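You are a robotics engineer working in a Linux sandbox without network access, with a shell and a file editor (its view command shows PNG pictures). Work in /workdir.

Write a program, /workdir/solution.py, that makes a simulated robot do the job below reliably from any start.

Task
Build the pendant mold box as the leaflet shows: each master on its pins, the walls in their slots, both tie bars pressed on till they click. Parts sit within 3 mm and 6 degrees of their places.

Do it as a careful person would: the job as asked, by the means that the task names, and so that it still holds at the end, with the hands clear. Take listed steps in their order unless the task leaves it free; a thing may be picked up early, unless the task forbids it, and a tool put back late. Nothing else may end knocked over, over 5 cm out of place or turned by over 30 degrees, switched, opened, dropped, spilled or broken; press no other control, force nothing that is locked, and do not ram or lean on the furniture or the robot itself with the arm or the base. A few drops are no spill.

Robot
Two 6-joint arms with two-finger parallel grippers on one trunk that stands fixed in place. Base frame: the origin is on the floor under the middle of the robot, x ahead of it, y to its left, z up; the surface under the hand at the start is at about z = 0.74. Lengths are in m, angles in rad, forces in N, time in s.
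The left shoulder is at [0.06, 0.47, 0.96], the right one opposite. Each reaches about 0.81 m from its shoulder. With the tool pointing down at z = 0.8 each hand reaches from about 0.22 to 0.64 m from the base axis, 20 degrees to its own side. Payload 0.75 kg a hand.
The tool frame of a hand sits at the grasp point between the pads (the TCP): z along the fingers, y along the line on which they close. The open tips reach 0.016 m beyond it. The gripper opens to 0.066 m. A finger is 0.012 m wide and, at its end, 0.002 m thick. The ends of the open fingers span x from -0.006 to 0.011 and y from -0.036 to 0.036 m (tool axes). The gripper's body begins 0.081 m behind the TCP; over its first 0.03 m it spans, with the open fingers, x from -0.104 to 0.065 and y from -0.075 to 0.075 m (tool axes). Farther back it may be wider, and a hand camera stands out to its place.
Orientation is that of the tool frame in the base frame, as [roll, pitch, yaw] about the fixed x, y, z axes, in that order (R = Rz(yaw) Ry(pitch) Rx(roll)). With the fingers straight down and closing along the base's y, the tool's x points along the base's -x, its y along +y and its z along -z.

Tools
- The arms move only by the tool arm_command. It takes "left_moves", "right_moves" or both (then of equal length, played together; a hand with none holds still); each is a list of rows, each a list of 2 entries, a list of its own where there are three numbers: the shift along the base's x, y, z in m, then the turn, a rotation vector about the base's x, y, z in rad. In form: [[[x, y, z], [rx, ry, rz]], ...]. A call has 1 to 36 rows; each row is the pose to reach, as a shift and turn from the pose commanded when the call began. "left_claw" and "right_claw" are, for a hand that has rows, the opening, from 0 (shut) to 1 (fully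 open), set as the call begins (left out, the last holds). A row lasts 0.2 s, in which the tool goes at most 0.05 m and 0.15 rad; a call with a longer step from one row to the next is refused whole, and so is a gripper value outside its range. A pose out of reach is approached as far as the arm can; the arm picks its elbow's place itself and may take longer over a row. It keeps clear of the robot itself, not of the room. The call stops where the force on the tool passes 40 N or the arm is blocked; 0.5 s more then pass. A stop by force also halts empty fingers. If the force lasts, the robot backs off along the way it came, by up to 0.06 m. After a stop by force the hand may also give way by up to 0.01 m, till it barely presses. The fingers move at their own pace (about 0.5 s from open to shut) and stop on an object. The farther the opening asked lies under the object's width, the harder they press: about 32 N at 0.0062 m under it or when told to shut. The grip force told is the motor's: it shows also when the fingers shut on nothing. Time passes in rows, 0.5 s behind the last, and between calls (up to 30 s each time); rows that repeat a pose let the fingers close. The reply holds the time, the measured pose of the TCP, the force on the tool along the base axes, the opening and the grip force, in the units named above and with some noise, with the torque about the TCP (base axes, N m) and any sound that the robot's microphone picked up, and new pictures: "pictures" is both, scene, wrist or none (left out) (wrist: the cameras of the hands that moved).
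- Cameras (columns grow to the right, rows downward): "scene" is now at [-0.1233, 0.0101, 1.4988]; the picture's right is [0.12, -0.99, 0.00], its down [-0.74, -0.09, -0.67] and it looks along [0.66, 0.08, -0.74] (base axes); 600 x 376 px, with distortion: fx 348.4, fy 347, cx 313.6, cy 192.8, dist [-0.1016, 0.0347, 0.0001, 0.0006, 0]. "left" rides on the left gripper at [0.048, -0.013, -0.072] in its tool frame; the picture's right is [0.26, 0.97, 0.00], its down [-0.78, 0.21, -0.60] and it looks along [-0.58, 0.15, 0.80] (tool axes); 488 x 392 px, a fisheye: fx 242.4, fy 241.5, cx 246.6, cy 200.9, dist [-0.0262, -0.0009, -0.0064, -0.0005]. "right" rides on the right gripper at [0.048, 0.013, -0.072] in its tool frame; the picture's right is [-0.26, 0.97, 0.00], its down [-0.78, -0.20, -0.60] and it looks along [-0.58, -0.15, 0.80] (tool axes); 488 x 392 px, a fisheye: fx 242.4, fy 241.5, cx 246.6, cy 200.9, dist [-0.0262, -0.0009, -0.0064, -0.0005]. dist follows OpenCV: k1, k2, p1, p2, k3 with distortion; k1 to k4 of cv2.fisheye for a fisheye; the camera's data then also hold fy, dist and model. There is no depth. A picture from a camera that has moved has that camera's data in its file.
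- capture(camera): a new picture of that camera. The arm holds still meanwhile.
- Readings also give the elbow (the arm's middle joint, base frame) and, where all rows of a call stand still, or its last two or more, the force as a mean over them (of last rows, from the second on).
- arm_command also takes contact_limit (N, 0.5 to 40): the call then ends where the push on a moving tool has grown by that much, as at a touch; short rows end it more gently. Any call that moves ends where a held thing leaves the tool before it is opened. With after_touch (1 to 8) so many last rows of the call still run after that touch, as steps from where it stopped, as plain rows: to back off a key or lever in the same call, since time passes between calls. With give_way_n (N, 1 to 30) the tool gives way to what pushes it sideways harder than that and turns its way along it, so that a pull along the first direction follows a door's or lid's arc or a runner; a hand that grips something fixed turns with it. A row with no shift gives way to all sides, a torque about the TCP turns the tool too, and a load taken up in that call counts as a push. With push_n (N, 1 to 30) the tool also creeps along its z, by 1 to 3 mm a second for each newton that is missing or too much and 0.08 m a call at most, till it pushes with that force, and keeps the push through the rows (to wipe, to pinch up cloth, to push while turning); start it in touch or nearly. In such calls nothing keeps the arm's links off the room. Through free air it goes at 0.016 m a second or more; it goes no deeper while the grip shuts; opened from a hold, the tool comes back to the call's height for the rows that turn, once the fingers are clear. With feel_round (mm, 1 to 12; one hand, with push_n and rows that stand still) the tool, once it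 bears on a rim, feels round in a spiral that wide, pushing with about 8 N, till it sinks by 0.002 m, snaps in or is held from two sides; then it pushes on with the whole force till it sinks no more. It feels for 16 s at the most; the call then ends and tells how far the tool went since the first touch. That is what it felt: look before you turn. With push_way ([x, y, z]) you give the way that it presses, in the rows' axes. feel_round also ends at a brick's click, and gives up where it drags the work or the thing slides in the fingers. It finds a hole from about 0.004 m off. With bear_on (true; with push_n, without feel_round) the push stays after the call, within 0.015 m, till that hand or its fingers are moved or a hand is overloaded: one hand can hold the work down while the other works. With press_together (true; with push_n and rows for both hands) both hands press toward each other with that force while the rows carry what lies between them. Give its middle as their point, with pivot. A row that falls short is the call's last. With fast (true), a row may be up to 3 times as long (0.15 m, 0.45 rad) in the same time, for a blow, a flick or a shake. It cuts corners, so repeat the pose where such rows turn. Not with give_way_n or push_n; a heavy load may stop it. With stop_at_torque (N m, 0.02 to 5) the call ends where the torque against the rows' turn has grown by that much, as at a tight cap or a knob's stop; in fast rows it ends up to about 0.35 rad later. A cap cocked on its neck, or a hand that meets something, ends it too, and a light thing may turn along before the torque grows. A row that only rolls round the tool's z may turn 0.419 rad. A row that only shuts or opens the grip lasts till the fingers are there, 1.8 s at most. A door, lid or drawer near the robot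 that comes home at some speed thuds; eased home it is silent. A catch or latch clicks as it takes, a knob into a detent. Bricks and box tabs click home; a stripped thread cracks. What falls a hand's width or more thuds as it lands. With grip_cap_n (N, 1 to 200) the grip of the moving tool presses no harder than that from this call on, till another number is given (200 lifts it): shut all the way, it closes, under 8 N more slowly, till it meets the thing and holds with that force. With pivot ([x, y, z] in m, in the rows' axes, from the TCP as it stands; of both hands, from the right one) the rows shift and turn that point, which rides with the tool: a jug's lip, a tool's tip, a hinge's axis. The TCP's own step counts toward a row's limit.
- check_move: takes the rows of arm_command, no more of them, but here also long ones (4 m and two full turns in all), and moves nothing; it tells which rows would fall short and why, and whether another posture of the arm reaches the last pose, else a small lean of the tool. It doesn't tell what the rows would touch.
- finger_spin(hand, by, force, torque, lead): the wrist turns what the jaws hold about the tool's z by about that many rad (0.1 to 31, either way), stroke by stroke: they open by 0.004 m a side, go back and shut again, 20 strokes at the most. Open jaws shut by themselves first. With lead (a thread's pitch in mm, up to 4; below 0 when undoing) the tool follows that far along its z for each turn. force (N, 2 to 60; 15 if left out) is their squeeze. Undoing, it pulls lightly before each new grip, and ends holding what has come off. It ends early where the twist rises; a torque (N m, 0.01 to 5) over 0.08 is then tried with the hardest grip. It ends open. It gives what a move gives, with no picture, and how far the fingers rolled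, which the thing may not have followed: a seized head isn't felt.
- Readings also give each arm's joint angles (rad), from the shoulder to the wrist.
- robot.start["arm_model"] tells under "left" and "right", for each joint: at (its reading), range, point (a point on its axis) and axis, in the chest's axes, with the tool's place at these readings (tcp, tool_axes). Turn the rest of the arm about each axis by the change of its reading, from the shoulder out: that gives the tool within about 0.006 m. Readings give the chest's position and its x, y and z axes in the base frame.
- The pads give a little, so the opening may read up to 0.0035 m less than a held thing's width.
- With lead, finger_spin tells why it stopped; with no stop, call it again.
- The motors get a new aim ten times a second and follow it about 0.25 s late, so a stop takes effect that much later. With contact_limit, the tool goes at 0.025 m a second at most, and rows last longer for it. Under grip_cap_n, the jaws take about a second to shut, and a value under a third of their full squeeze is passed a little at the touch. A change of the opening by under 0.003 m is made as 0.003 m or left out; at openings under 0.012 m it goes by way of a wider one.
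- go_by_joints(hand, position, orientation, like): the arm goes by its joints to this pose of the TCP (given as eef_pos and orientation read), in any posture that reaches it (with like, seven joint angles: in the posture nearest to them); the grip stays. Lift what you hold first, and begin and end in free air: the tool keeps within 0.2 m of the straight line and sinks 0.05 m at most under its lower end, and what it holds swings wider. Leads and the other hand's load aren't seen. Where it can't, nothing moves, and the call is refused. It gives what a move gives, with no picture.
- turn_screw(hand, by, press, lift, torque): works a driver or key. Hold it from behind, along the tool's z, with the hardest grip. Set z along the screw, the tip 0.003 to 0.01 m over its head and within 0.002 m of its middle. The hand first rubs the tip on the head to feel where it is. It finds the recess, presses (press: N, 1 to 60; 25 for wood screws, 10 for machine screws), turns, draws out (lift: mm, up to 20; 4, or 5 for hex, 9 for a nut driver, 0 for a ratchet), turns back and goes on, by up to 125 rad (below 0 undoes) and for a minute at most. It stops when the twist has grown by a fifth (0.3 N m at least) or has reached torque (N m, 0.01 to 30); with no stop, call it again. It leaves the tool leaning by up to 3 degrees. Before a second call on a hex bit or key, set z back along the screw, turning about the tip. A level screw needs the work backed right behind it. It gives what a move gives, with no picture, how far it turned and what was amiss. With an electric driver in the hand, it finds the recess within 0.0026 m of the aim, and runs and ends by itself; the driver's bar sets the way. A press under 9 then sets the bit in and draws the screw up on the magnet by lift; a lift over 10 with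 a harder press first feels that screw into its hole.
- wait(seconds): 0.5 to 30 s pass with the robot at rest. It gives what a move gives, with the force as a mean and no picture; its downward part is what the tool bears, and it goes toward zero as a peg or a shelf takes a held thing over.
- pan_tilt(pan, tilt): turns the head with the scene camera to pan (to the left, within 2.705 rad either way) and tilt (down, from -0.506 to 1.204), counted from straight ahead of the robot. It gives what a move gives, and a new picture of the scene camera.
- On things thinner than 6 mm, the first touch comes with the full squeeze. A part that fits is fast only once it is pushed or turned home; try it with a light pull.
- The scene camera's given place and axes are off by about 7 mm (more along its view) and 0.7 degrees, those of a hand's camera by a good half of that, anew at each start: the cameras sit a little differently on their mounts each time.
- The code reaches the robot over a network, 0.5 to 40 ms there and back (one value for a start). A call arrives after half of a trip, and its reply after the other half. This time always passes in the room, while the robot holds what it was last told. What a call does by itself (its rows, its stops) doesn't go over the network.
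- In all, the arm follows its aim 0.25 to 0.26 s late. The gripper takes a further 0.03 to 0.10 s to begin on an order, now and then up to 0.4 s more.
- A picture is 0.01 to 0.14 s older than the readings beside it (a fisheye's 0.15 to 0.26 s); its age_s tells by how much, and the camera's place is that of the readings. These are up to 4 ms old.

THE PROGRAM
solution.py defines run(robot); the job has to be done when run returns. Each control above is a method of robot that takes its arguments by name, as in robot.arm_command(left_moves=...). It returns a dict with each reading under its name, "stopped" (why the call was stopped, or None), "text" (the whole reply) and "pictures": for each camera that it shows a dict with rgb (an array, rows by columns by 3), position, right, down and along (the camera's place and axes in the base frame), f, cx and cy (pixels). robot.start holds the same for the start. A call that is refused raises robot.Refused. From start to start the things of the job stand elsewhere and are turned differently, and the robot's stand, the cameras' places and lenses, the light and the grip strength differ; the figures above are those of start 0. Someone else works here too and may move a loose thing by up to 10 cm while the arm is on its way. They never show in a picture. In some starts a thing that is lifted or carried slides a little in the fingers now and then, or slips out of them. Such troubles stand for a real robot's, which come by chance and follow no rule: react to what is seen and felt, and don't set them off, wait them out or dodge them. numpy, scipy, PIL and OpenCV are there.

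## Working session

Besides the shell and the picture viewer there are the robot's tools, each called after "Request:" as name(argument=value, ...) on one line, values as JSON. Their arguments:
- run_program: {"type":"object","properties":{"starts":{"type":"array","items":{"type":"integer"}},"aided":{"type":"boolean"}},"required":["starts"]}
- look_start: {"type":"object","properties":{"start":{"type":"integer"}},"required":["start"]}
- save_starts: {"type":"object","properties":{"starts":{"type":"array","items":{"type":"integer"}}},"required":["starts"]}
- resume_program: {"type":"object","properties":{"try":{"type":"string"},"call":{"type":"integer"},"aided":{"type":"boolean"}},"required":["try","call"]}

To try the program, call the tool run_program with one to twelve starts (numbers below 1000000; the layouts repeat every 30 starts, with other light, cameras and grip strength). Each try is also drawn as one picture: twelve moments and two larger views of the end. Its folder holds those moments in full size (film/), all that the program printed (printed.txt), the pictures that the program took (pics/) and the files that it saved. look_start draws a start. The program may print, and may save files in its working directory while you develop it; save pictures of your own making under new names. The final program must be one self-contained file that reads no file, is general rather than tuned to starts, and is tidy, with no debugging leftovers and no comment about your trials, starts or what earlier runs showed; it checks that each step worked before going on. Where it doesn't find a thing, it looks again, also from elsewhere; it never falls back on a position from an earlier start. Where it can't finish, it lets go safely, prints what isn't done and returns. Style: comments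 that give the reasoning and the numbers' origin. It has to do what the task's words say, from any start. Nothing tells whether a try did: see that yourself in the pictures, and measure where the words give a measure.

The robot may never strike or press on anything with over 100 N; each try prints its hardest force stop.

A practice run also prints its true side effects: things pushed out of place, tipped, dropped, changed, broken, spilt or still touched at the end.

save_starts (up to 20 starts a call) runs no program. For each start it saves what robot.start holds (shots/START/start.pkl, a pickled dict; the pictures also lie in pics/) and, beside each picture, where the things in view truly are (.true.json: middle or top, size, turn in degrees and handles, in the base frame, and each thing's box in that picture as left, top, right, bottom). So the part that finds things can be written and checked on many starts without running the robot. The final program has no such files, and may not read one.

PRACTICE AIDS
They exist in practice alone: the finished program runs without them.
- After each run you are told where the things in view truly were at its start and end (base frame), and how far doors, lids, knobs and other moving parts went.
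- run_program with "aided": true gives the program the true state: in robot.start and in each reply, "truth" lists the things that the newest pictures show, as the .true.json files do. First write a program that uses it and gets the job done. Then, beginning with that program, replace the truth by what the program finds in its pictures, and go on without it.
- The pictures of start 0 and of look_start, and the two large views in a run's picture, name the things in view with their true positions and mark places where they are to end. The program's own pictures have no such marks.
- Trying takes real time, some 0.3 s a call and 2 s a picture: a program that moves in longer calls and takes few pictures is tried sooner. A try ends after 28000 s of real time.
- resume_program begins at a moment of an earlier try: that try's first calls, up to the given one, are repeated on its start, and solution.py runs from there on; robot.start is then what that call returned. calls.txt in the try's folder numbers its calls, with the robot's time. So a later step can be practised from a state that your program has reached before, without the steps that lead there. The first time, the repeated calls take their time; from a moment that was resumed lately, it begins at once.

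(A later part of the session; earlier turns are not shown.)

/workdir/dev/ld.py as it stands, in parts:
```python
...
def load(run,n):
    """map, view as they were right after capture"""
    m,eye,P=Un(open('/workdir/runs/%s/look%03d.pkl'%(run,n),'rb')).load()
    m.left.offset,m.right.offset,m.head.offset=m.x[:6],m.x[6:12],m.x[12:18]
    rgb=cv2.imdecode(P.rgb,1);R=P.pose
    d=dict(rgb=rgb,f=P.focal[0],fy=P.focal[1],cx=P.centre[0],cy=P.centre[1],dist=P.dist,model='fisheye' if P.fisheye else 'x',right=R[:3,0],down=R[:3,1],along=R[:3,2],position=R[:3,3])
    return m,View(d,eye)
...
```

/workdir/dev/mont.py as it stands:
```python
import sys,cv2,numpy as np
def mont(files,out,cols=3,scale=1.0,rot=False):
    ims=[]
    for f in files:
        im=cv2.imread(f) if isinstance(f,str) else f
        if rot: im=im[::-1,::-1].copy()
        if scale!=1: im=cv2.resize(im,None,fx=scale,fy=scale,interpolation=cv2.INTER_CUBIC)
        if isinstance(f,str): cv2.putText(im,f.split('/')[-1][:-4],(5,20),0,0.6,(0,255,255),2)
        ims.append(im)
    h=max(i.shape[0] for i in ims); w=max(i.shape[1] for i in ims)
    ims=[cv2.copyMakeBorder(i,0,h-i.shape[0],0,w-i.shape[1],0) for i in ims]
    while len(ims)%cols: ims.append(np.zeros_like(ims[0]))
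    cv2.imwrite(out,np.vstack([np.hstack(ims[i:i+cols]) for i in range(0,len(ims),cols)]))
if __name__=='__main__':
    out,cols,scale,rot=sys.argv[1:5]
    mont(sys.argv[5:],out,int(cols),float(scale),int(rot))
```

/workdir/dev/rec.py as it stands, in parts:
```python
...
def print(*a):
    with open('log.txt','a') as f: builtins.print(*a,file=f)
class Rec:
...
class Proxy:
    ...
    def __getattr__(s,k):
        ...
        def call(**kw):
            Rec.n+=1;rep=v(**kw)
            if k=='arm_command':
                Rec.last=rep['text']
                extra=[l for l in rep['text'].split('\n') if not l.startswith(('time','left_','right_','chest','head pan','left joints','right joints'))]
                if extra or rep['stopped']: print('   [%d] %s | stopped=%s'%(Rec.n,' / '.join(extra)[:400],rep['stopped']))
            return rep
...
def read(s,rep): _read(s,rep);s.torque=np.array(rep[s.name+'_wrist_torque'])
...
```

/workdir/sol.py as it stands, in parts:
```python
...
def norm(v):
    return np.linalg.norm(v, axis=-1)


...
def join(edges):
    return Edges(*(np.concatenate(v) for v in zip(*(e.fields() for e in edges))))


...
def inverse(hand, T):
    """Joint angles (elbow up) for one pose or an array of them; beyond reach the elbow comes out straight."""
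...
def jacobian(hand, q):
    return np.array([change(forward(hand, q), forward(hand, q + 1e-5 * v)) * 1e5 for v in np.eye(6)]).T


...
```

```bash
cd /workdir && cat > dev/sum.sh <<'E'
#!/bin/sh
# compact events of runs
for d in "$@"; do echo "== $d"; grep -vE "^  (L[0-9]|hover|down|seated|press1|sits True|sits None)|^(PICK|INSERT|SET_DOWN|SURVEY\[0)|^  File|^    |^Traceback|^$|sank and bears" $d/log.txt | cut -c1-${W:-150}; grep -o "L[0-9]*\[[0-9]*\].*LOST [a-z]* .\{0,20\}" $d/log.txt | sed 's/ .*LOST/ LOST/' | tr '\n' ';'; echo; done
E
chmod +x dev/sum.sh; dev/sum.sh runs/017_start{16,0,9,12,24,26}
```

```text
== runs/017_start16
TROUBLE[41] no hand can take the heart master
TROUBLE[42] no hand can take the heart master
TROUBLE[42] no hand can take the heart master
TROUBLE[42] no hand can take the heart master
TROUBLE[42] no hand can take the heart master
TROUBLE[42] no hand can take the heart master
TROUBLE[42] no hand can take the heart master
TROUBLE[42] no hand can take the heart master

== runs/017_start0
DRAG[13] left base at [0.517 0.094] merit 1.5 lean 0 width 20
  felt[172] [-0.8  0.  -0.5 -1.4 -1.1  0.3] F[-2.  2. -0.] gap27.7
  felt[198] [-2.2  0.8 11.   2.2  6.1 -0.6] F[0. 1. 2.] gap3.8
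  felt[208] [-1.9  0.1 13.9  1.5  4.8 -0.4] F[-1.  2. -2.] gap3.8
  felt[259] [ 0.8 -1.  -1.4 -0.7 -0.1 -0.2] F[0. 0. 5.] gap3.8
TROUBLE[312] the base was not where it was expected
SURVEY[313] ['base']
DELIVER[318] left short wall
  sits False short n27 sh0.49 m0 d[ 0.  -0.  -0.2  0.1 -0.   0.2]
does not sit short wall
  felt[357] [-3.3 -0.8  1.8  0.6  1.1  0.4] F[-1.  2.  4.] gap20.9
  press20[361] [-4.3 -1.9 -0.5  0.7 -8.7  0.4] F[ 4. -4. 15.] gap20.9
  press25[362] [ -4.5  -2.   -1.1   1.2 -11.    0.4] F[ 5. -6. 17.] gap20.9
   [363] heard: snap | stopped=None
  press30[363] [ -4.8  -1.9  -2.5   1.7 -13.1   0. ] F[  9. -10.  16.] gap20.9
  sits False tie b n366 sh0.93 m6 d[ 1.  -0.7 -1.4 -1.4 -0.7 -0.1]
   [420] heard: snap | stopped=None
  press20[420] [ 0.9 -0.1 -1.  -1.9 -1.5 -0.9] F[ 6. -6. 15.] gap20.9
L80[312] LOST base n808 sh0.82 m42 d[-1;
== runs/017_start9
   [61] the left tool went since the first touch: [0.0011, -0.0001, -0.0019] | stopped=None
  felt[61] [-1.8  0.4 -3.6  0.  -0.7 -0.9] F[ 1. -2.  7.] gap31.5
  felt[154] [ 0.2  0.1 17.6  2.2  5.  -0.1] F[1. 0. 2.] gap3.9
  felt[164] [-0.3  1.1 -0.9  2.2  3.2 -0.4] F[ 0. -1.  3.] gap3.9
   [244] the left tool went since the first touch: [-0.0025, 0.0037, -0.0013] | stopped=None
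  felt[244] [ 3.4  2.2 -3.6  0.6 -0.2  0. ] F[-10.   7.  11.] gap3.9
   [247] stops so far: 1, the hardest at 54 N / stopped in row 2 (left hand): the force on the tool passed its limit at 54 N (the readings are from af
   [248] stops so far: 1, the hardest at 54 N | stopped=None
   [249] stops so far: 1, the hardest at 54 N | stopped=None
   [251] stops so far: 1, the hardest at 54 N | stopped=None
   [252] stops so far: 1, the hardest at 54 N | stopped=None
   [254] stops so far: 1, the hardest at 54 N | stopped=None
   [256] stops so far: 1, the hardest at 54 N | stopped=None
   [257] stops so far: 1, the hardest at 54 N | stopped=None
   [258] stops so far: 1, the hardest at 54 N | stopped=None
   [259] stops so far: 1, the hardest at 54 N | stopped=None
   [261] stops so far: 1, the hardest at 54 N | stopped=None
   [263] stops so far: 1, the hardest at 54 N | stopped=None
   [265] stops so far: 1, the hardest at 54 N | stopped=None
   [267] stops so far: 1, the hardest at 54 N | stopped=None
   [268] stops so far: 1, the hardest at 54 N | stopped=None
   [269] stops so far: 1, the hardest at 54 N | stopped=None
   [270] stops so far: 1, the hardest at 54 N | stopped=None
   [271] stops so far: 1, the hardest at 54 N | stopped=None
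  press20[271] [-0.4  0.2  1.1 -1.1  0.1  0.3] F[ 0.  4. 16.] gap21.3
   [272] heard: snap / stops so far: 1, the hardest at 54 N | stopped=None
  press25[272] [-0.   0.4  0.6 -1.5  0.3  0.6] F[-0.  4. 16.] gap21.3
   [273] stops so far: 1, the hardest at 54 N | stopped=None
   [274] stops so far: 1, the hardest at 54 N | stopped=None
   [275] stops so far: 1, the hardest at 54 N | stopped=None
   [277] stops so far: 1, the hardest at 54 N | stopped=None
   [279] stops so far: 1, the hardest at 54 N | stopped=None
   [280] stops so far: 1, the hardest at 54 N | stopped=None
   [282] stops so far: 1, the hardest at 54 N | stopped=None
   [283] stops so far: 1, the hardest at 54 N | stopped=None
   [284] stops so far: 1, the hardest at 54 N | stopped=None
   [285] stops so far: 1, the hardest at 54 N | stopped=None
   [287] stops so far: 1, the hardest at 54 N | stopped=None
   [289] stops so far: 1, the hardest at 54 N | stopped=None
   [290] stops so far: 1, the hardest at 54 N | stopped=None
   [291] stops so far: 1, the hardest at 54 N | stopped=None
   [292] stops so far: 1, the hardest at 54 N | stopped=None
   [293] stops so far: 1, the hardest at 54 N | stopped=None
   [295] stops so far: 1, the hardest at 54 N | stopped=None
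   [296] stops so far: 1, the hardest at 54 N | stopped=None
   [298] stops so far: 1, the hardest at 54 N | stopped=None
   [300] stops so far: 1, the hardest at 54 N | stopped=None
   [301] stops so far: 1, the hardest at 54 N | stopped=None
   [302] stops so far: 1, the hardest at 54 N | stopped=None
   [303] stops so far: 1, the hardest at 54 N | stopped=None
   [304] stops so far: 1, the hardest at 54 N | stopped=None
   [306] stops so far: 1, the hardest at 54 N | stopped=None
   [308] stops so far: 1, the hardest at 54 N | stopped=None
   [310] stops so far: 1, the hardest at 54 N | stopped=None
   [311] stops so far: 1, the hardest at 54 N | stopped=None
   [313] stops so far: 1, the hardest at 54 N | stopped=None
   [314] stops so far: 1, the hardest at 54 N | stopped=None
   [316] stops so far: 1, the hardest at 54 N | stopped=None
  felt[317] [-0.7  1.   2.6 -0.4  0.5  0. ] F[-1.  1.  3.] gap21.3
   [318] stops so far: 1, the hardest at 54 N | stopped=None
   [319] stops so far: 1, the hardest at 54 N | stopped=None
   [320] stops so far: 1, the hardest at 54 N | stopped=None
   [321] stops so far: 1, the hardest at 54 N | stopped=None
  press20[321] [ 0.   1.   2.  -0.2  0.7 -0.3] F[ 4. -7. 11.] gap21.3
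   [322] stops so far: 1, the hardest at 54 N | stopped=None
  press25[322] [ 0.1  1.   1.9 -0.3  0.6 -0.4] F[ 7. -8. 12.] gap21.3
   [323] stops so far: 1, the hardest at 54 N | stopped=None
  press30[323] [ 0.1  1.2  1.9 -0.3  0.6 -0.7] F[  8. -10.  16.] gap21.3
   [324] stops so far: 1, the hardest at 54 N | stopped=None
  press35[324] [ 0.3  1.2  1.7 -0.8  0.3 -1.2] F[  9. -11.  20.] gap21.3
n run
Refused: row 1 steps farther than a row can; nothing moved

== runs/017_start12
   [124] the right tool went since the first touch: [-0.0014, -0.0012, -0.0019] | stopped=None
  felt[124] [-0.2 -1.2 -3.2  0.4  0.3 -0.8] F[ -8. -14.  12.] gap32.4
TROUBLE[135] the teardrop master has been moved
  felt[199] [ 0.8 -1.2 24.3 -0.4  1.   0.3] F[-0.  0.  4.] gap3.9
TROUBLE[215] a pose is out of the left arm's reach
TROUBLE[215] a pose is out of the left arm's reach
 run
sol.Trouble: a pose is out of the left arm's reach
During handling of the above exception, another exception occurred:
sol.Trouble: a pose is out of the left arm's reach
L37[135] LOST teard n10 sh0.09 m7 d[ 3.5;
== runs/017_start24
  felt[83] [-2.3 -0.  -2.1  0.2  1.1  0.2] F[-0.  2.  1.] gap32.5
   [95] the left tool went since the first touch: [-0.0031, 0.0027, -0.0005] | stopped=None
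  felt[95] [ 0.2 -2.9 -2.2  0.9  0.9 -1. ] F[-5. -1. 12.] gap32.5
  sits False short n18 sh0.45 m1 d[-0.   0.6 -0.2 -0.4 -0.1 -0.1]
does not sit short wall
  felt[298] [ 1.  -0.   0.2 -0.4  1.5  0. ] F[-0.  1.  3.] gap21.1
  press20[302] [-0.7  0.6  0.1  1.4  1.8 -0.5] F[-1.  3. 12.] gap21.1
  press25[303] [-0.7  0.6  0.   1.5  1.5 -0.8] F[ 2.  0. 12.] gap21.1
   [304] heard: snap | stopped=None
  press30[304] [-0.4  0.7 -1.4  1.6  1.  -1.7] F[ 2.  1. 15.] gap21.3
   [305] heard: pop | stopped=None
  felt[353] [ 0.3  2.6 -0.3  0.2  0.2 -0.3] F[-2.  1.  3.] gap21.1
  press20[357] [ 1.4  3.  -1.7 -1.2 -1.7 -1.4] F[ 5. -5. 12.] gap21.1
  press25[358] [ 1.7  3.3 -2.4 -1.9 -2.7 -2. ] F[ 4. -4. 15.] gap21.1
  press30[359] [ 1.9  3.5 -3.  -2.5 -3.8 -2.6] F[ 5. -6. 18.] gap21.3
  press35[360] [ 2.   3.8 -3.5 -3.3 -4.7 -2.9] F[12. -9. 20.] gap21.4
n run
Refused: row 1 steps farther than a row can; nothing moved

== runs/017_start26
   [76] the left tool went since the first touch: [-0.0076, 0.0026, -0.0037] | stopped=None
  felt[76] [ 0.1 -6.9  0.7  2.3 -1.6  3.9] F[2. 0. 7.] gap31.9
  sits False heart n37 sh0.27 m7 d[ 0.3 -0.8 -0.1  0.4  0.2 -4.8]
does not sit heart master
SURVEY[83] ['teardrop master']
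   [213] the left tool went since the first touch: [-0.006, 0.0033, -0.002] | stopped=None
  felt[213] [ 3.  -2.7 -6.1  1.7  1.1 -0.2] F[ 0. -2.  8.] gap3.8
   [216] stops so far: 1, the hardest at 48 N / stopped in row 3 (left hand): the force on the tool passed its limit at 48 N (the readings are from af
   [217] stops so far: 1, the hardest at 48 N | stopped=None
   [218] stops so far: 1, the hardest at 48 N | stopped=None
   [219] stops so far: 1, the hardest at 48 N | stopped=None
SURVEY[220] ['tie bar']
   [221] stops so far: 1, the hardest at 48 N | stopped=None
   [223] stops so far: 1, the hardest at 48 N | stopped=None
   [225] stops so far: 1, the hardest at 48 N | stopped=None
   [226] stops so far: 1, the hardest at 48 N | stopped=None
   [228] stops so far: 1, the hardest at 48 N | stopped=None
   [230] stops so far: 1, the hardest at 48 N | stopped=None
   [231] stops so far: 1, the hardest at 48 N | stopped=None
   [232] stops so far: 1, the hardest at 48 N | stopped=None
   [234] stops so far: 1, the hardest at 48 N | stopped=None
   [236] stops so far: 1, the hardest at 48 N | stopped=None
   [237] stops so far: 1, the hardest at 48 N | stopped=None
   [238] stops so far: 1, the hardest at 48 N | stopped=None
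   [239] stops so far: 1, the hardest at 48 N | stopped=None
   [241] stops so far: 1, the hardest at 48 N | stopped=None
   [242] stops so far: 1, the hardest at 48 N | stopped=None
   [244] stops so far: 1, the hardest at 48 N | stopped=None
   [246] stops so far: 1, the hardest at 48 N | stopped=None
   [247] stops so far: 1, the hardest at 48 N | stopped=None
   [248] stops so far: 1, the hardest at 48 N | stopped=None
   [250] stops so far: 1, the hardest at 48 N | stopped=None
  felt[251] [ 6.4  0.8 30.4 -0.5 -0.9  0.1] F[ 0. -0.  1.] gap3.8
   [252] stops so far: 1, the hardest at 48 N | stopped=None
   [253] stops so far: 1, the hardest at 48 N | stopped=None
   [254] stops so far: 1, the hardest at 48 N | stopped=None
   [255] stops so far: 1, the hardest at 48 N | stopped=None
   [256] stops so far: 1, the hardest at 48 N | stopped=None
   [258] stops so far: 1, the hardest at 48 N | stopped=None
   [259] stops so far: 1, the hardest at 48 N | stopped=None
   [261] stops so far: 1, the hardest at 48 N | stopped=None
   [262] the left tool went since the first touch: [-0.0025, 0.0014, -0.0015] / stops so far: 1, the hardest at 48 N | stopped=None
  felt[262] [-0.2  0.6 -4.2 -1.3 -1.3  2.1] F[-0. -2. 10.] gap3.8
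   [263] stops so far: 1, the hardest at 48 N | stopped=None
   [264] stops so far: 2, the hardest at 53 N / stopped in row 3 (left hand): the force on the tool passed its limit at 53 N (the readings are from af
   [265] stops so far: 2, the hardest at 53 N | stopped=None
   [266] stops so far: 2, the hardest at 53 N | stopped=None
   [267] stops so far: 2, the hardest at 53 N | stopped=None
  sits False short n28 sh0.50 m0 d[ 0.   0.2 -0.3 -0.   0.2  0.3]
does not sit short wall
   [269] stops so far: 2, the hardest at 53 N | stopped=None
   [270] stops so far: 2, the hardest at 53 N | stopped=None
   [271] stops so far: 2, the hardest at 53 N | stopped=None
   [272] stops so far: 2, the hardest at 53 N | stopped=None
   [274] stops so far: 2, the hardest at 53 N | stopped=None
   [276] stops so far: 2, the hardest at 53 N | stopped=None
   [277] stops so far: 2, the hardest at 53 N | stopped=None
   [278] stops so far: 2, the hardest at 53 N | stopped=None
   [279] stops so far: 2, the hardest at 53 N | stopped=None
   [280] stops so far: 2, the hardest at 53 N | stopped=None
   [282] stops so far: 2, the hardest at 53 N | stopped=None
   [283] stops so far: 2, the hardest at 53 N | stopped=None
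   [285] stops so far: 2, the hardest at 53 N | stopped=None
   [286] stops so far: 2, the hardest at 53 N | stopped=None
   [288] stops so far: 2, the hardest at 53 N | stopped=None
   [289] stops so far: 2, the hardest at 53 N | stopped=None
   [290] stops so far: 2, the hardest at 53 N | stopped=None
   [291] stops so far: 2, the hardest at 53 N | stopped=None
   [293] stops so far: 2, the hardest at 53 N | stopped=None
   [294] stops so far: 2, the hardest at 53 N | stopped=None
   [296] stops so far: 2, the hardest at 53 N | stopped=None
   [298] stops so far: 2, the hardest at 53 N | stopped=None
   [299] stops so far: 2, the hardest at 53 N | stopped=None
   [300] stops so far: 2, the hardest at 53 N | stopped=None
   [301] stops so far: 2, the hardest at 53 N | stopped=None
   [302] stops so far: 2, the hardest at 53 N | stopped=None
  press20[302] [ 1.2  0.8  1.2 -2.1 -2.1 -1.3] F[ 6.  2. 12.] gap20.9
   [303] stops so far: 2, the hardest at 53 N | stopped=None
  press25[303] [ 1.5  0.7  0.8 -3.  -3.2 -1.7] F[ 8.  7. 16.] gap20.9
   [304] stops so far: 2, the hardest at 53 N | stopped=None
  press30[304] [ 1.9  0.6  0.3 -4.2 -4.7 -2.1] F[11. 10. 19.] gap20.9
   [305] stops so far: 2, the hardest at 53 N | stopped=None
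  press35[305] [ 2.3  0.5 -0.1 -5.5 -6.  -2.5] F[ 7.  5. 20.] gap21.2
n run
Refused: row 1 steps farther than a row can; nothing moved
L24[83] LOST teard n102 sh1.00 m44 d[ 1;L25[86] LOST base n301 sh0.45 m14 d[ 7;L61[220] LOST tie b n53 sh0.29 m19 d[-;
```

```bash
cd /workdir && python - <<'E'
p='dev/rec.py';s=open(p).read()
s=s.replace("'left joints','right joints'))]","'left joints','right joints','stops so far'))]")
s=s.replace("""print('   [%d] %s | stopped=%s'%(Rec.n,' / '.join(extra)[:400],rep['stopped']))""","""print('   [%d] %s | %s'%(Rec.n,' / '.join(extra)[:400],'S' if rep['stopped'] else '-'))""")
open(p,'w').write(s)
E
sed -i 's/|sank and bears"/|sank and bears|\\] stops so far[^\/]*$"/' dev/sum.sh
grep -hE "^  (hover|down|felt)|^INSERT" runs/017_start{0,9,12,24,26}/log.txt | sed 's/ gap.*//; s/\[[0-9]*\] / /; s/  */ /g; s/INSERT \(.\)[a-z]* \(....\).*/#\1 \2/' | tr '\n' ' ' | tr '#' '\n' | sed 's/ F\[[^]]*\] down/ down/g' | cut -c1-330
cat > dev/t17.py <<'E'
from ld import *
import glob
rows=[]
for f in glob.glob('runs/017_*/calls.pkl'):
    for n,name,ok,cmd,rd,F,Tq,sag,band,gap,o in pickle.load(open(f,'rb')):
        if ok and not o.get('push_n'):
            q=inverse(name,rd);rows.append(np.r_[inverse(name,cmd)-q,jacobian(name,q).T@np.r_[F,Tq],norm(F),q])
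R=np.array(rows);big=R[:,12]>9
for j in range(6):
    A=np.c_[R[:,6+j],np.ones(len(R)),np.sin(R[:,14]),np.sin(R[:,14]+R[:,15])];w=np.where(big,3,1)[:,None];c=np.linalg.lstsq(A*w,R[:,j]*w[:,0],rcond=None)[0];print(j,'k %.1f'%(-1/c[0]),c[1:].round(4),'res',np.std(A@c-R[:,j]).round(4),'tau sd',R[big,6+j].std().round(2))
E
python dev/t17.py
```

```text
l flow  hover [-0.8 0.3 10.2 0.1 -0.1 0.2] F[-0. 1. -1.]  down [ 0.1 0.1 1.9 0.3 0.3 -0.3] F[ 2. -0. 1.] 
l hear  hover [ 0.4 -0.5 10.3 -0. -0. -0.2] F[-0. 1. 1.]  down [-1.2 -0.2 -0.4 0.1 -0. 0. ] F[ 1. -1. 1.] 
l disc  hover [-1.5 0.9 10.4 0. 0. -0.2] F[-3. 1. 0.]  down [ 0.1 0.2 -1.1 0.1 0. 0.1] F[-4. 2. 1.] 
l tear  hover [-0.2 0. 10.6 0. 0.3 -0. ] F[-3. 2. 0.]  down [ 1.6 -2.4 6.2 -0.3 -0.5 -0. ] F[-0. 2. 12.]  felt [-0.8 0. -0.5 -1.4 -1.1 0.3] F[-2. 2. -0.] 
l long  hover [ 1.4 -1.5 46.8 -0.2 -0.2 0.2] F[-3. 2. -2.]  down [ 0.1 1.8 43. 0.4 0.1 -0.1] F[-3. 2. 5.]  felt [-2.2 0.8 11. 2.2 6.1 -0.6] F[0. 1. 2.]  hover [-0.5 -1.3 47.7 -0.2 0.1 0.3] F[-1. 2. -1.]  down [-1.1 2.2 42.5 0.2 0.4 -0.4] F[-0. -0. 5.]  felt [-1.9 0.1 13.9 1.5 4.8 -0.4] F[-1. 2. -2.]  hover [ 0.4 -0.3 48.9 -0. -0
l long  hover [ 1.9 0. 48.8 0. -0.5 0.1] F[ 1. -0. 0.]  down [ 1.1 -0.1 39.1 0.1 -0.1 0.1] F[0. 0. 0.]  hover [-0.7 0.8 48.6 0.4 0.3 0.4] F[-3. 2. -1.]  down [ 2. -1.1 42.1 -0.3 -0.4 0.1] F[-1. 0. 5.]  felt [ 0.8 -1. -1.4 -0.7 -0.1 -0.2] F[0. 0. 5.] 
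l shor  hover [-0.4 -1.4 49.1 -0.1 -0.1 0.1] F[-2. 1. 0.]  down [-0.9 -0.5 37.7 -0. 0.2 0.1] F[ 1. -1. 0.] 
l shor 
l shor  hover [ 0.6 0.9 46.9 0.3 0.7 0. ] F[-3. 2. -0.]  down [-0.1 -0.4 39.2 -0. 0.2 -0.1] F[-1. -0. 1.] 
l tie   hover [-0.3 0.2 16. -0.2 -0.9 0. ] F[ 2. -2. -1.]  down [-2.1 0.1 10.2 0.1 0. 0. ] F[-3. 5. 6.]  felt [-3.3 -0.8 1.8 0.6 1.1 0.4] F[-1. 2. 4.] 
l tie   hover [ 0.5 -0.7 15.5 -0.2 0.1 0. ] F[-3. 2. -1.]  down [-0.2 0.1 3. 0.2 -0.1 -0.3] F[-0. 1. 1.] 
r flow  hover [ 0.8 0.2 11. 0. 0.1 -0.1] F[-1. -2. 0.]  down [ 0.2 -0.7 3.4 -0.4 0.2 -0. ] F[0. 1. 1.] 
l hear  hover [ 0. -0.4 10.2 0.1 0.4 0.1] F[ 2. -3. 0.]  down [-0.1 0.6 4.3 0.4 -0.1 -0. ] F[1. 0. 1.]  felt [-1.8 0.4 -3.6 0. -0.7 -0.9] F[ 1. -2. 7.] 
r disc  hover [ 1. 0.1 12.5 -0.7 -0.9 0.1] F[-3. -3. 0.]  down [ 0. 0.1 -0.5 -0.2 -0. -0. ] F[-2. -4. 2.] 
l tear  hover [ 0.7 -1. 11.3 0.1 -0.2 -0.1] F[ 0. -1. 0.]  down [ 0.3 -1.5 -0. -0.1 -0.1 -0. ] F[ 0. -1. 0.] 
l long  hover [ 0.5 -0.7 48.4 -0.1 -0.7 -0. ] F[-0. 0. -1.]  down [-0.4 1.4 42.7 0.4 0.1 0. ] F[-0. 2. 6.]  felt [ 0.2 0.1 17.6 2.2 5. -0.1] F[1. 0. 2.]  hover [ 0.1 -0.2 48.8 -0.1 0.1 -0.3] F[-2. 3. -1.]  down [ 0.1 2.6 42. 0.7 0.1 0.1] F[-0. -1. 10.]  felt [-0.3 1.1 -0.9 2.2 3.2 -0.4] F[ 0. -1. 3.] 
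l long  hover [ 1. -2.1 48.4 -0.2 -0.5 -0.3] F[-0. 1. -0.]  down [ 0.5 0. 38.1 -0.1 0.3 0.2] F[ 1. -0. 1.] 
l shor  hover [-1.3 0.5 47.9 -0.1 0.4 -0.4] F[ 0. -0. -1.]  down [-0.4 -0.4 38.2 0.1 0.2 0.4] F[-0. -0. 1.] 
l shor  hover [-1.3 1. 48.3 0.4 1.3 -0. ] F[ 2. -2. -1.]  down [ 0.2 -0.2 41.3 -0.2 0.5 -0.1] F[ 0. -1. 2.]  felt [ 3.4 2.2 -3.6 0.6 -0.2 0. ] F[-10. 7. 11.] 
r tie   hover [ 0.8 -0.2 15.5 0.2 -0. 0.1] F[ 0. 0. -1.]  down [-0.2 0.5 5.7 0.1 -0. -0.1] F[-0. -1. -1.] 
l tie   hover [-0.2 0.6 15.8 0.2 -0. -0. ] F[-0. 2. -0.]  down [-1.1 0.3 9.6 0. -0. -0. ] F[-4. 3. 8.]  felt [-0.7 1. 2.6 -0.4 0.5 0. ] F[-1. 1. 3.] 
r flow  hover [ 0.4 -1.6 12.2 0.1 -0.4 0.4] F[ 2. 4. -1.]  down [ 1.4 -0.1 3.2 -0.2 -0.1 -0.1] F[-3. -3. 1.] 
l hear  hover [ 0. -1.1 10.3 -0.3 0.3 0.1] F[ 1. -1. -0.]  down [-0.1 -1.8 -0.3 -0.2 -0.3 -0.1] F[-0. -1. 2.] 
r disc  hover [ 2.5 -0. 7.1 -0.5 -1.1 0. ] F[-1. 0. -1.]  down [-1.1 -0.4 3.9 -0.1 0.4 0.2] F[-0. -1. 2.]  felt [-0.2 -1.2 -3.2 0.4 0.3 -0.8] F[ -8. -14. 12.] 
l tear  hover [-1.1 0.9 9.9 -0.6 -0.5 0.3] F[-1. 1. 0.]  down [ 0.1 0. 0.2 0.3 0.1 -0.1] F[ 1. -1. 4.] 
l long  hover [ 0.9 1.3 46.2 0.1 -1. -0.1] F[ 2. -1. -0.]  down [-0.8 0.1 40.3 0. 0.2 -0.3] F[-1. 1. -0.]  hover [ 0.1 -1.6 49.8 -0.3 0.8 0.1] F[ 4. -3. -0.]  down [-0.5 -1.2 41. -0.5 0.1 0.3] F[ 0. -1. 0.]  felt [ 0.8 -1.2 24.3 -0.4 1. 0.3] F[-0. 0. 4.]  hover [-1. -0.3 50.3 -0.3 0.3 -0.3] F[-2. 2. -1.]  down [ 1.1 0.1 35.3 0. 
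l flow  hover [ 0.7 0.1 12.4 0.2 -0.1 -0. ] F[-0. -0. -0.]  down [-0.1 -0.7 1.4 0. 0.2 0.2] F[0. 1. 2.] 
l hear  hover [-0.4 0.5 10.4 -0. 0. 0.1] F[ 1. -1. -1.]  down [ 0.2 -0. 1. -0.3 -0.4 0. ] F[0. 1. 1.] 
l disc  hover [ 1.2 -0.2 10.8 0. 0.6 0.7] F[-2. 2. -0.]  down [-2.3 0.4 3.5 0.1 0.3 0.4] F[-7. 5. 5.]  felt [-2.3 -0. -2.1 0.2 1.1 0.2] F[-0. 2. 1.]  hover [-0.7 -0.9 11. 0.2 0.9 0.5] F[ 2. -2. -1.]  down [-0.5 0.7 5.3 0.2 0.4 0.1] F[-4. 2. 2.]  felt [ 0.2 -2.9 -2.2 0.9 0.9 -1. ] F[-5. -1. 12.] 
l tear  hover [ 0.4 0.6 9.9 0.7 0.1 -0.2] F[1. 0. 0.]  down [-0.9 1.1 -1.1 -0. 0.3 0.2] F[-1. 0. 1.] 
l long  hover [-0.3 0.5 47.2 0.1 0. -0.2] F[-2. 3. -1.]  down [-0.9 0.3 40.8 0.4 0.2 0. ] F[-1. 2. 3.] 
l long  hover [-0.3 -0.1 47.5 -0.1 -0.3 0.3] F[-2. 1. -0.]  down [ 0.2 0.3 37.3 -0.1 -0.2 0.3] F[ 0. -0. 0.] 
l shor  hover [ 0.7 -1. 47.6 0.1 -0.3 0. ] F[ 3. -2. -0.]  down [-1.2 -0.6 35.9 -0.4 0.3 -0. ] F[ 6. -3. 1.] 
l shor  hover [ 1.3 0.8 47.6 0.2 0.4 -0.1] F[ 1. -1. 0.]  down [ 0.1 -0.8 39.7 -0.1 0. 0. ] F[ 1. -1. -0.] 
l tie   hover [ 1. 0.1 14.6 0.1 -0.2 0.1] F[ 0. -0. -0.]  down [-0.3 -0.7 8.6 -0.4 0.3 -0.1] F[-2. 3. 7.]  felt [ 1. -0. 0.2 -0.4 1.5 0. ] F[-0. 1. 3.] 
l tie   hover [ 0.6 -0. 15.6 0.1 0.4 -0. ] F[ 3. -1. -0.]  down [ 0. -0.1 8.8 -0.2 0.1 0.2] F[-2. 3. 8.]  felt [ 0.3 2.6 -0.3 0.2 0.2 -0.3] F[-2. 1. 3.] 
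l flow  hover [-0.1 -0. 10.4 -0.2 -0.1 -0.1] F[ 1. -1. -0.]  down [-0.6 0.6 0.5 -0.1 0.2 -0.2] F[-2. 2. 2.] 
l hear  hover [ 0.8 0.6 11. -0.1 0.4 -0.2] F[-1. 1. 0.]  down [ 1.5 -0.2 4.5 0.3 -0.3 0.1] F[-4. 2. 6.]  felt [ 0.1 -6.9 0.7 2.3 -1.6 3.9] F[2. 0. 7.] 
r disc  hover [ 0.1 0.4 9.9 0.4 -0.1 -0.1] F[ 2. 3. -1.]  down [-1.1 0.9 3. 0.2 0.5 0. ] F[-3. -2. 2.] 
l tear  hover [-0. -0.5 11.1 0.5 0.4 -0.1] F[-0. 1. 0.]  down [ 0.3 0.6 2.3 0.1 -0.2 -0.2] F[-1. -0. 2.] 
l long  hover [ 0.2 -0.7 48.4 0.2 -0.2 0.3] F[ 2. -1. -1.]  down [-0.5 0.4 37.9 0. 0.3 0. ] F[ 0. -1. 1.] 
l long  hover [-0.3 -0.8 48.4 -0.3 0.3 0.2] F[-1. 2. 0.]  down [ 0.2 1.5 39.3 0.1 -0.3 0.2] F[-0. -1. 0.] 
l shor  hover [-0.2 0. 46.4 0.1 -0.2 -0. ] F[-1. 1. -1.]  down [-0.3 1.1 41.2 0.4 0. -0. ] F[-0. -1. 1.]  felt [ 3. -2.7 -6.1 1.7 1.1 -0.2] F[ 0. -2. 8.] 
l shor  hover [ 0.8 1.1 48.4 0.1 -1.8 0.4] F[ 0. 0. -0.]  down [ 1.3 -0.2 44.8 -0.4 -0.3 -0.2] F[-1. 0. 8.]  felt [ 6.4 0.8 30.4 -0.5 -0.9 0.1] F[ 0. -0. 1.]  hover [-2.5 0.8 47.6 1.1 1.7 0.4] F[ 1. -0. -0.]  down [ 0.2 0.7 40.9 0.2 -0. -0.1] F[-2. 2. 2.]  felt [-0.2 0.6 -4.2 -1.3 -1.3 2.1] F[-0. -2. 10.] 
r tie   hover [-0.1 -1.3 14.3 0.1 0.1 0.3] F[ 2. 3. -2.]  down [ 0.6 1.4 4. 0.1 -0.1 -0.2] F[-4. -4. -0.] 
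0 k 182.0 [ 0.003  -0.0012 -0.0028] res 0.0146 tau sd 0.86
1 k 296.9 [ 0.01   -0.0137 -0.0146] res 0.0161 tau sd 3.94
2 k 360.8 [-0.0543 -0.007   0.0579] res 0.039 tau sd 3.07
3 k 41.6 [-0.0146 -0.0021  0.0144] res 0.0165 tau sd 0.81
4 k 164.6 [ 0.0487  0.0097 -0.0613] res 0.0322 tau sd 1.79
5 k -15.5 [ 0.054   0.0031 -0.0503] res 0.0278 tau sd 0.19
```

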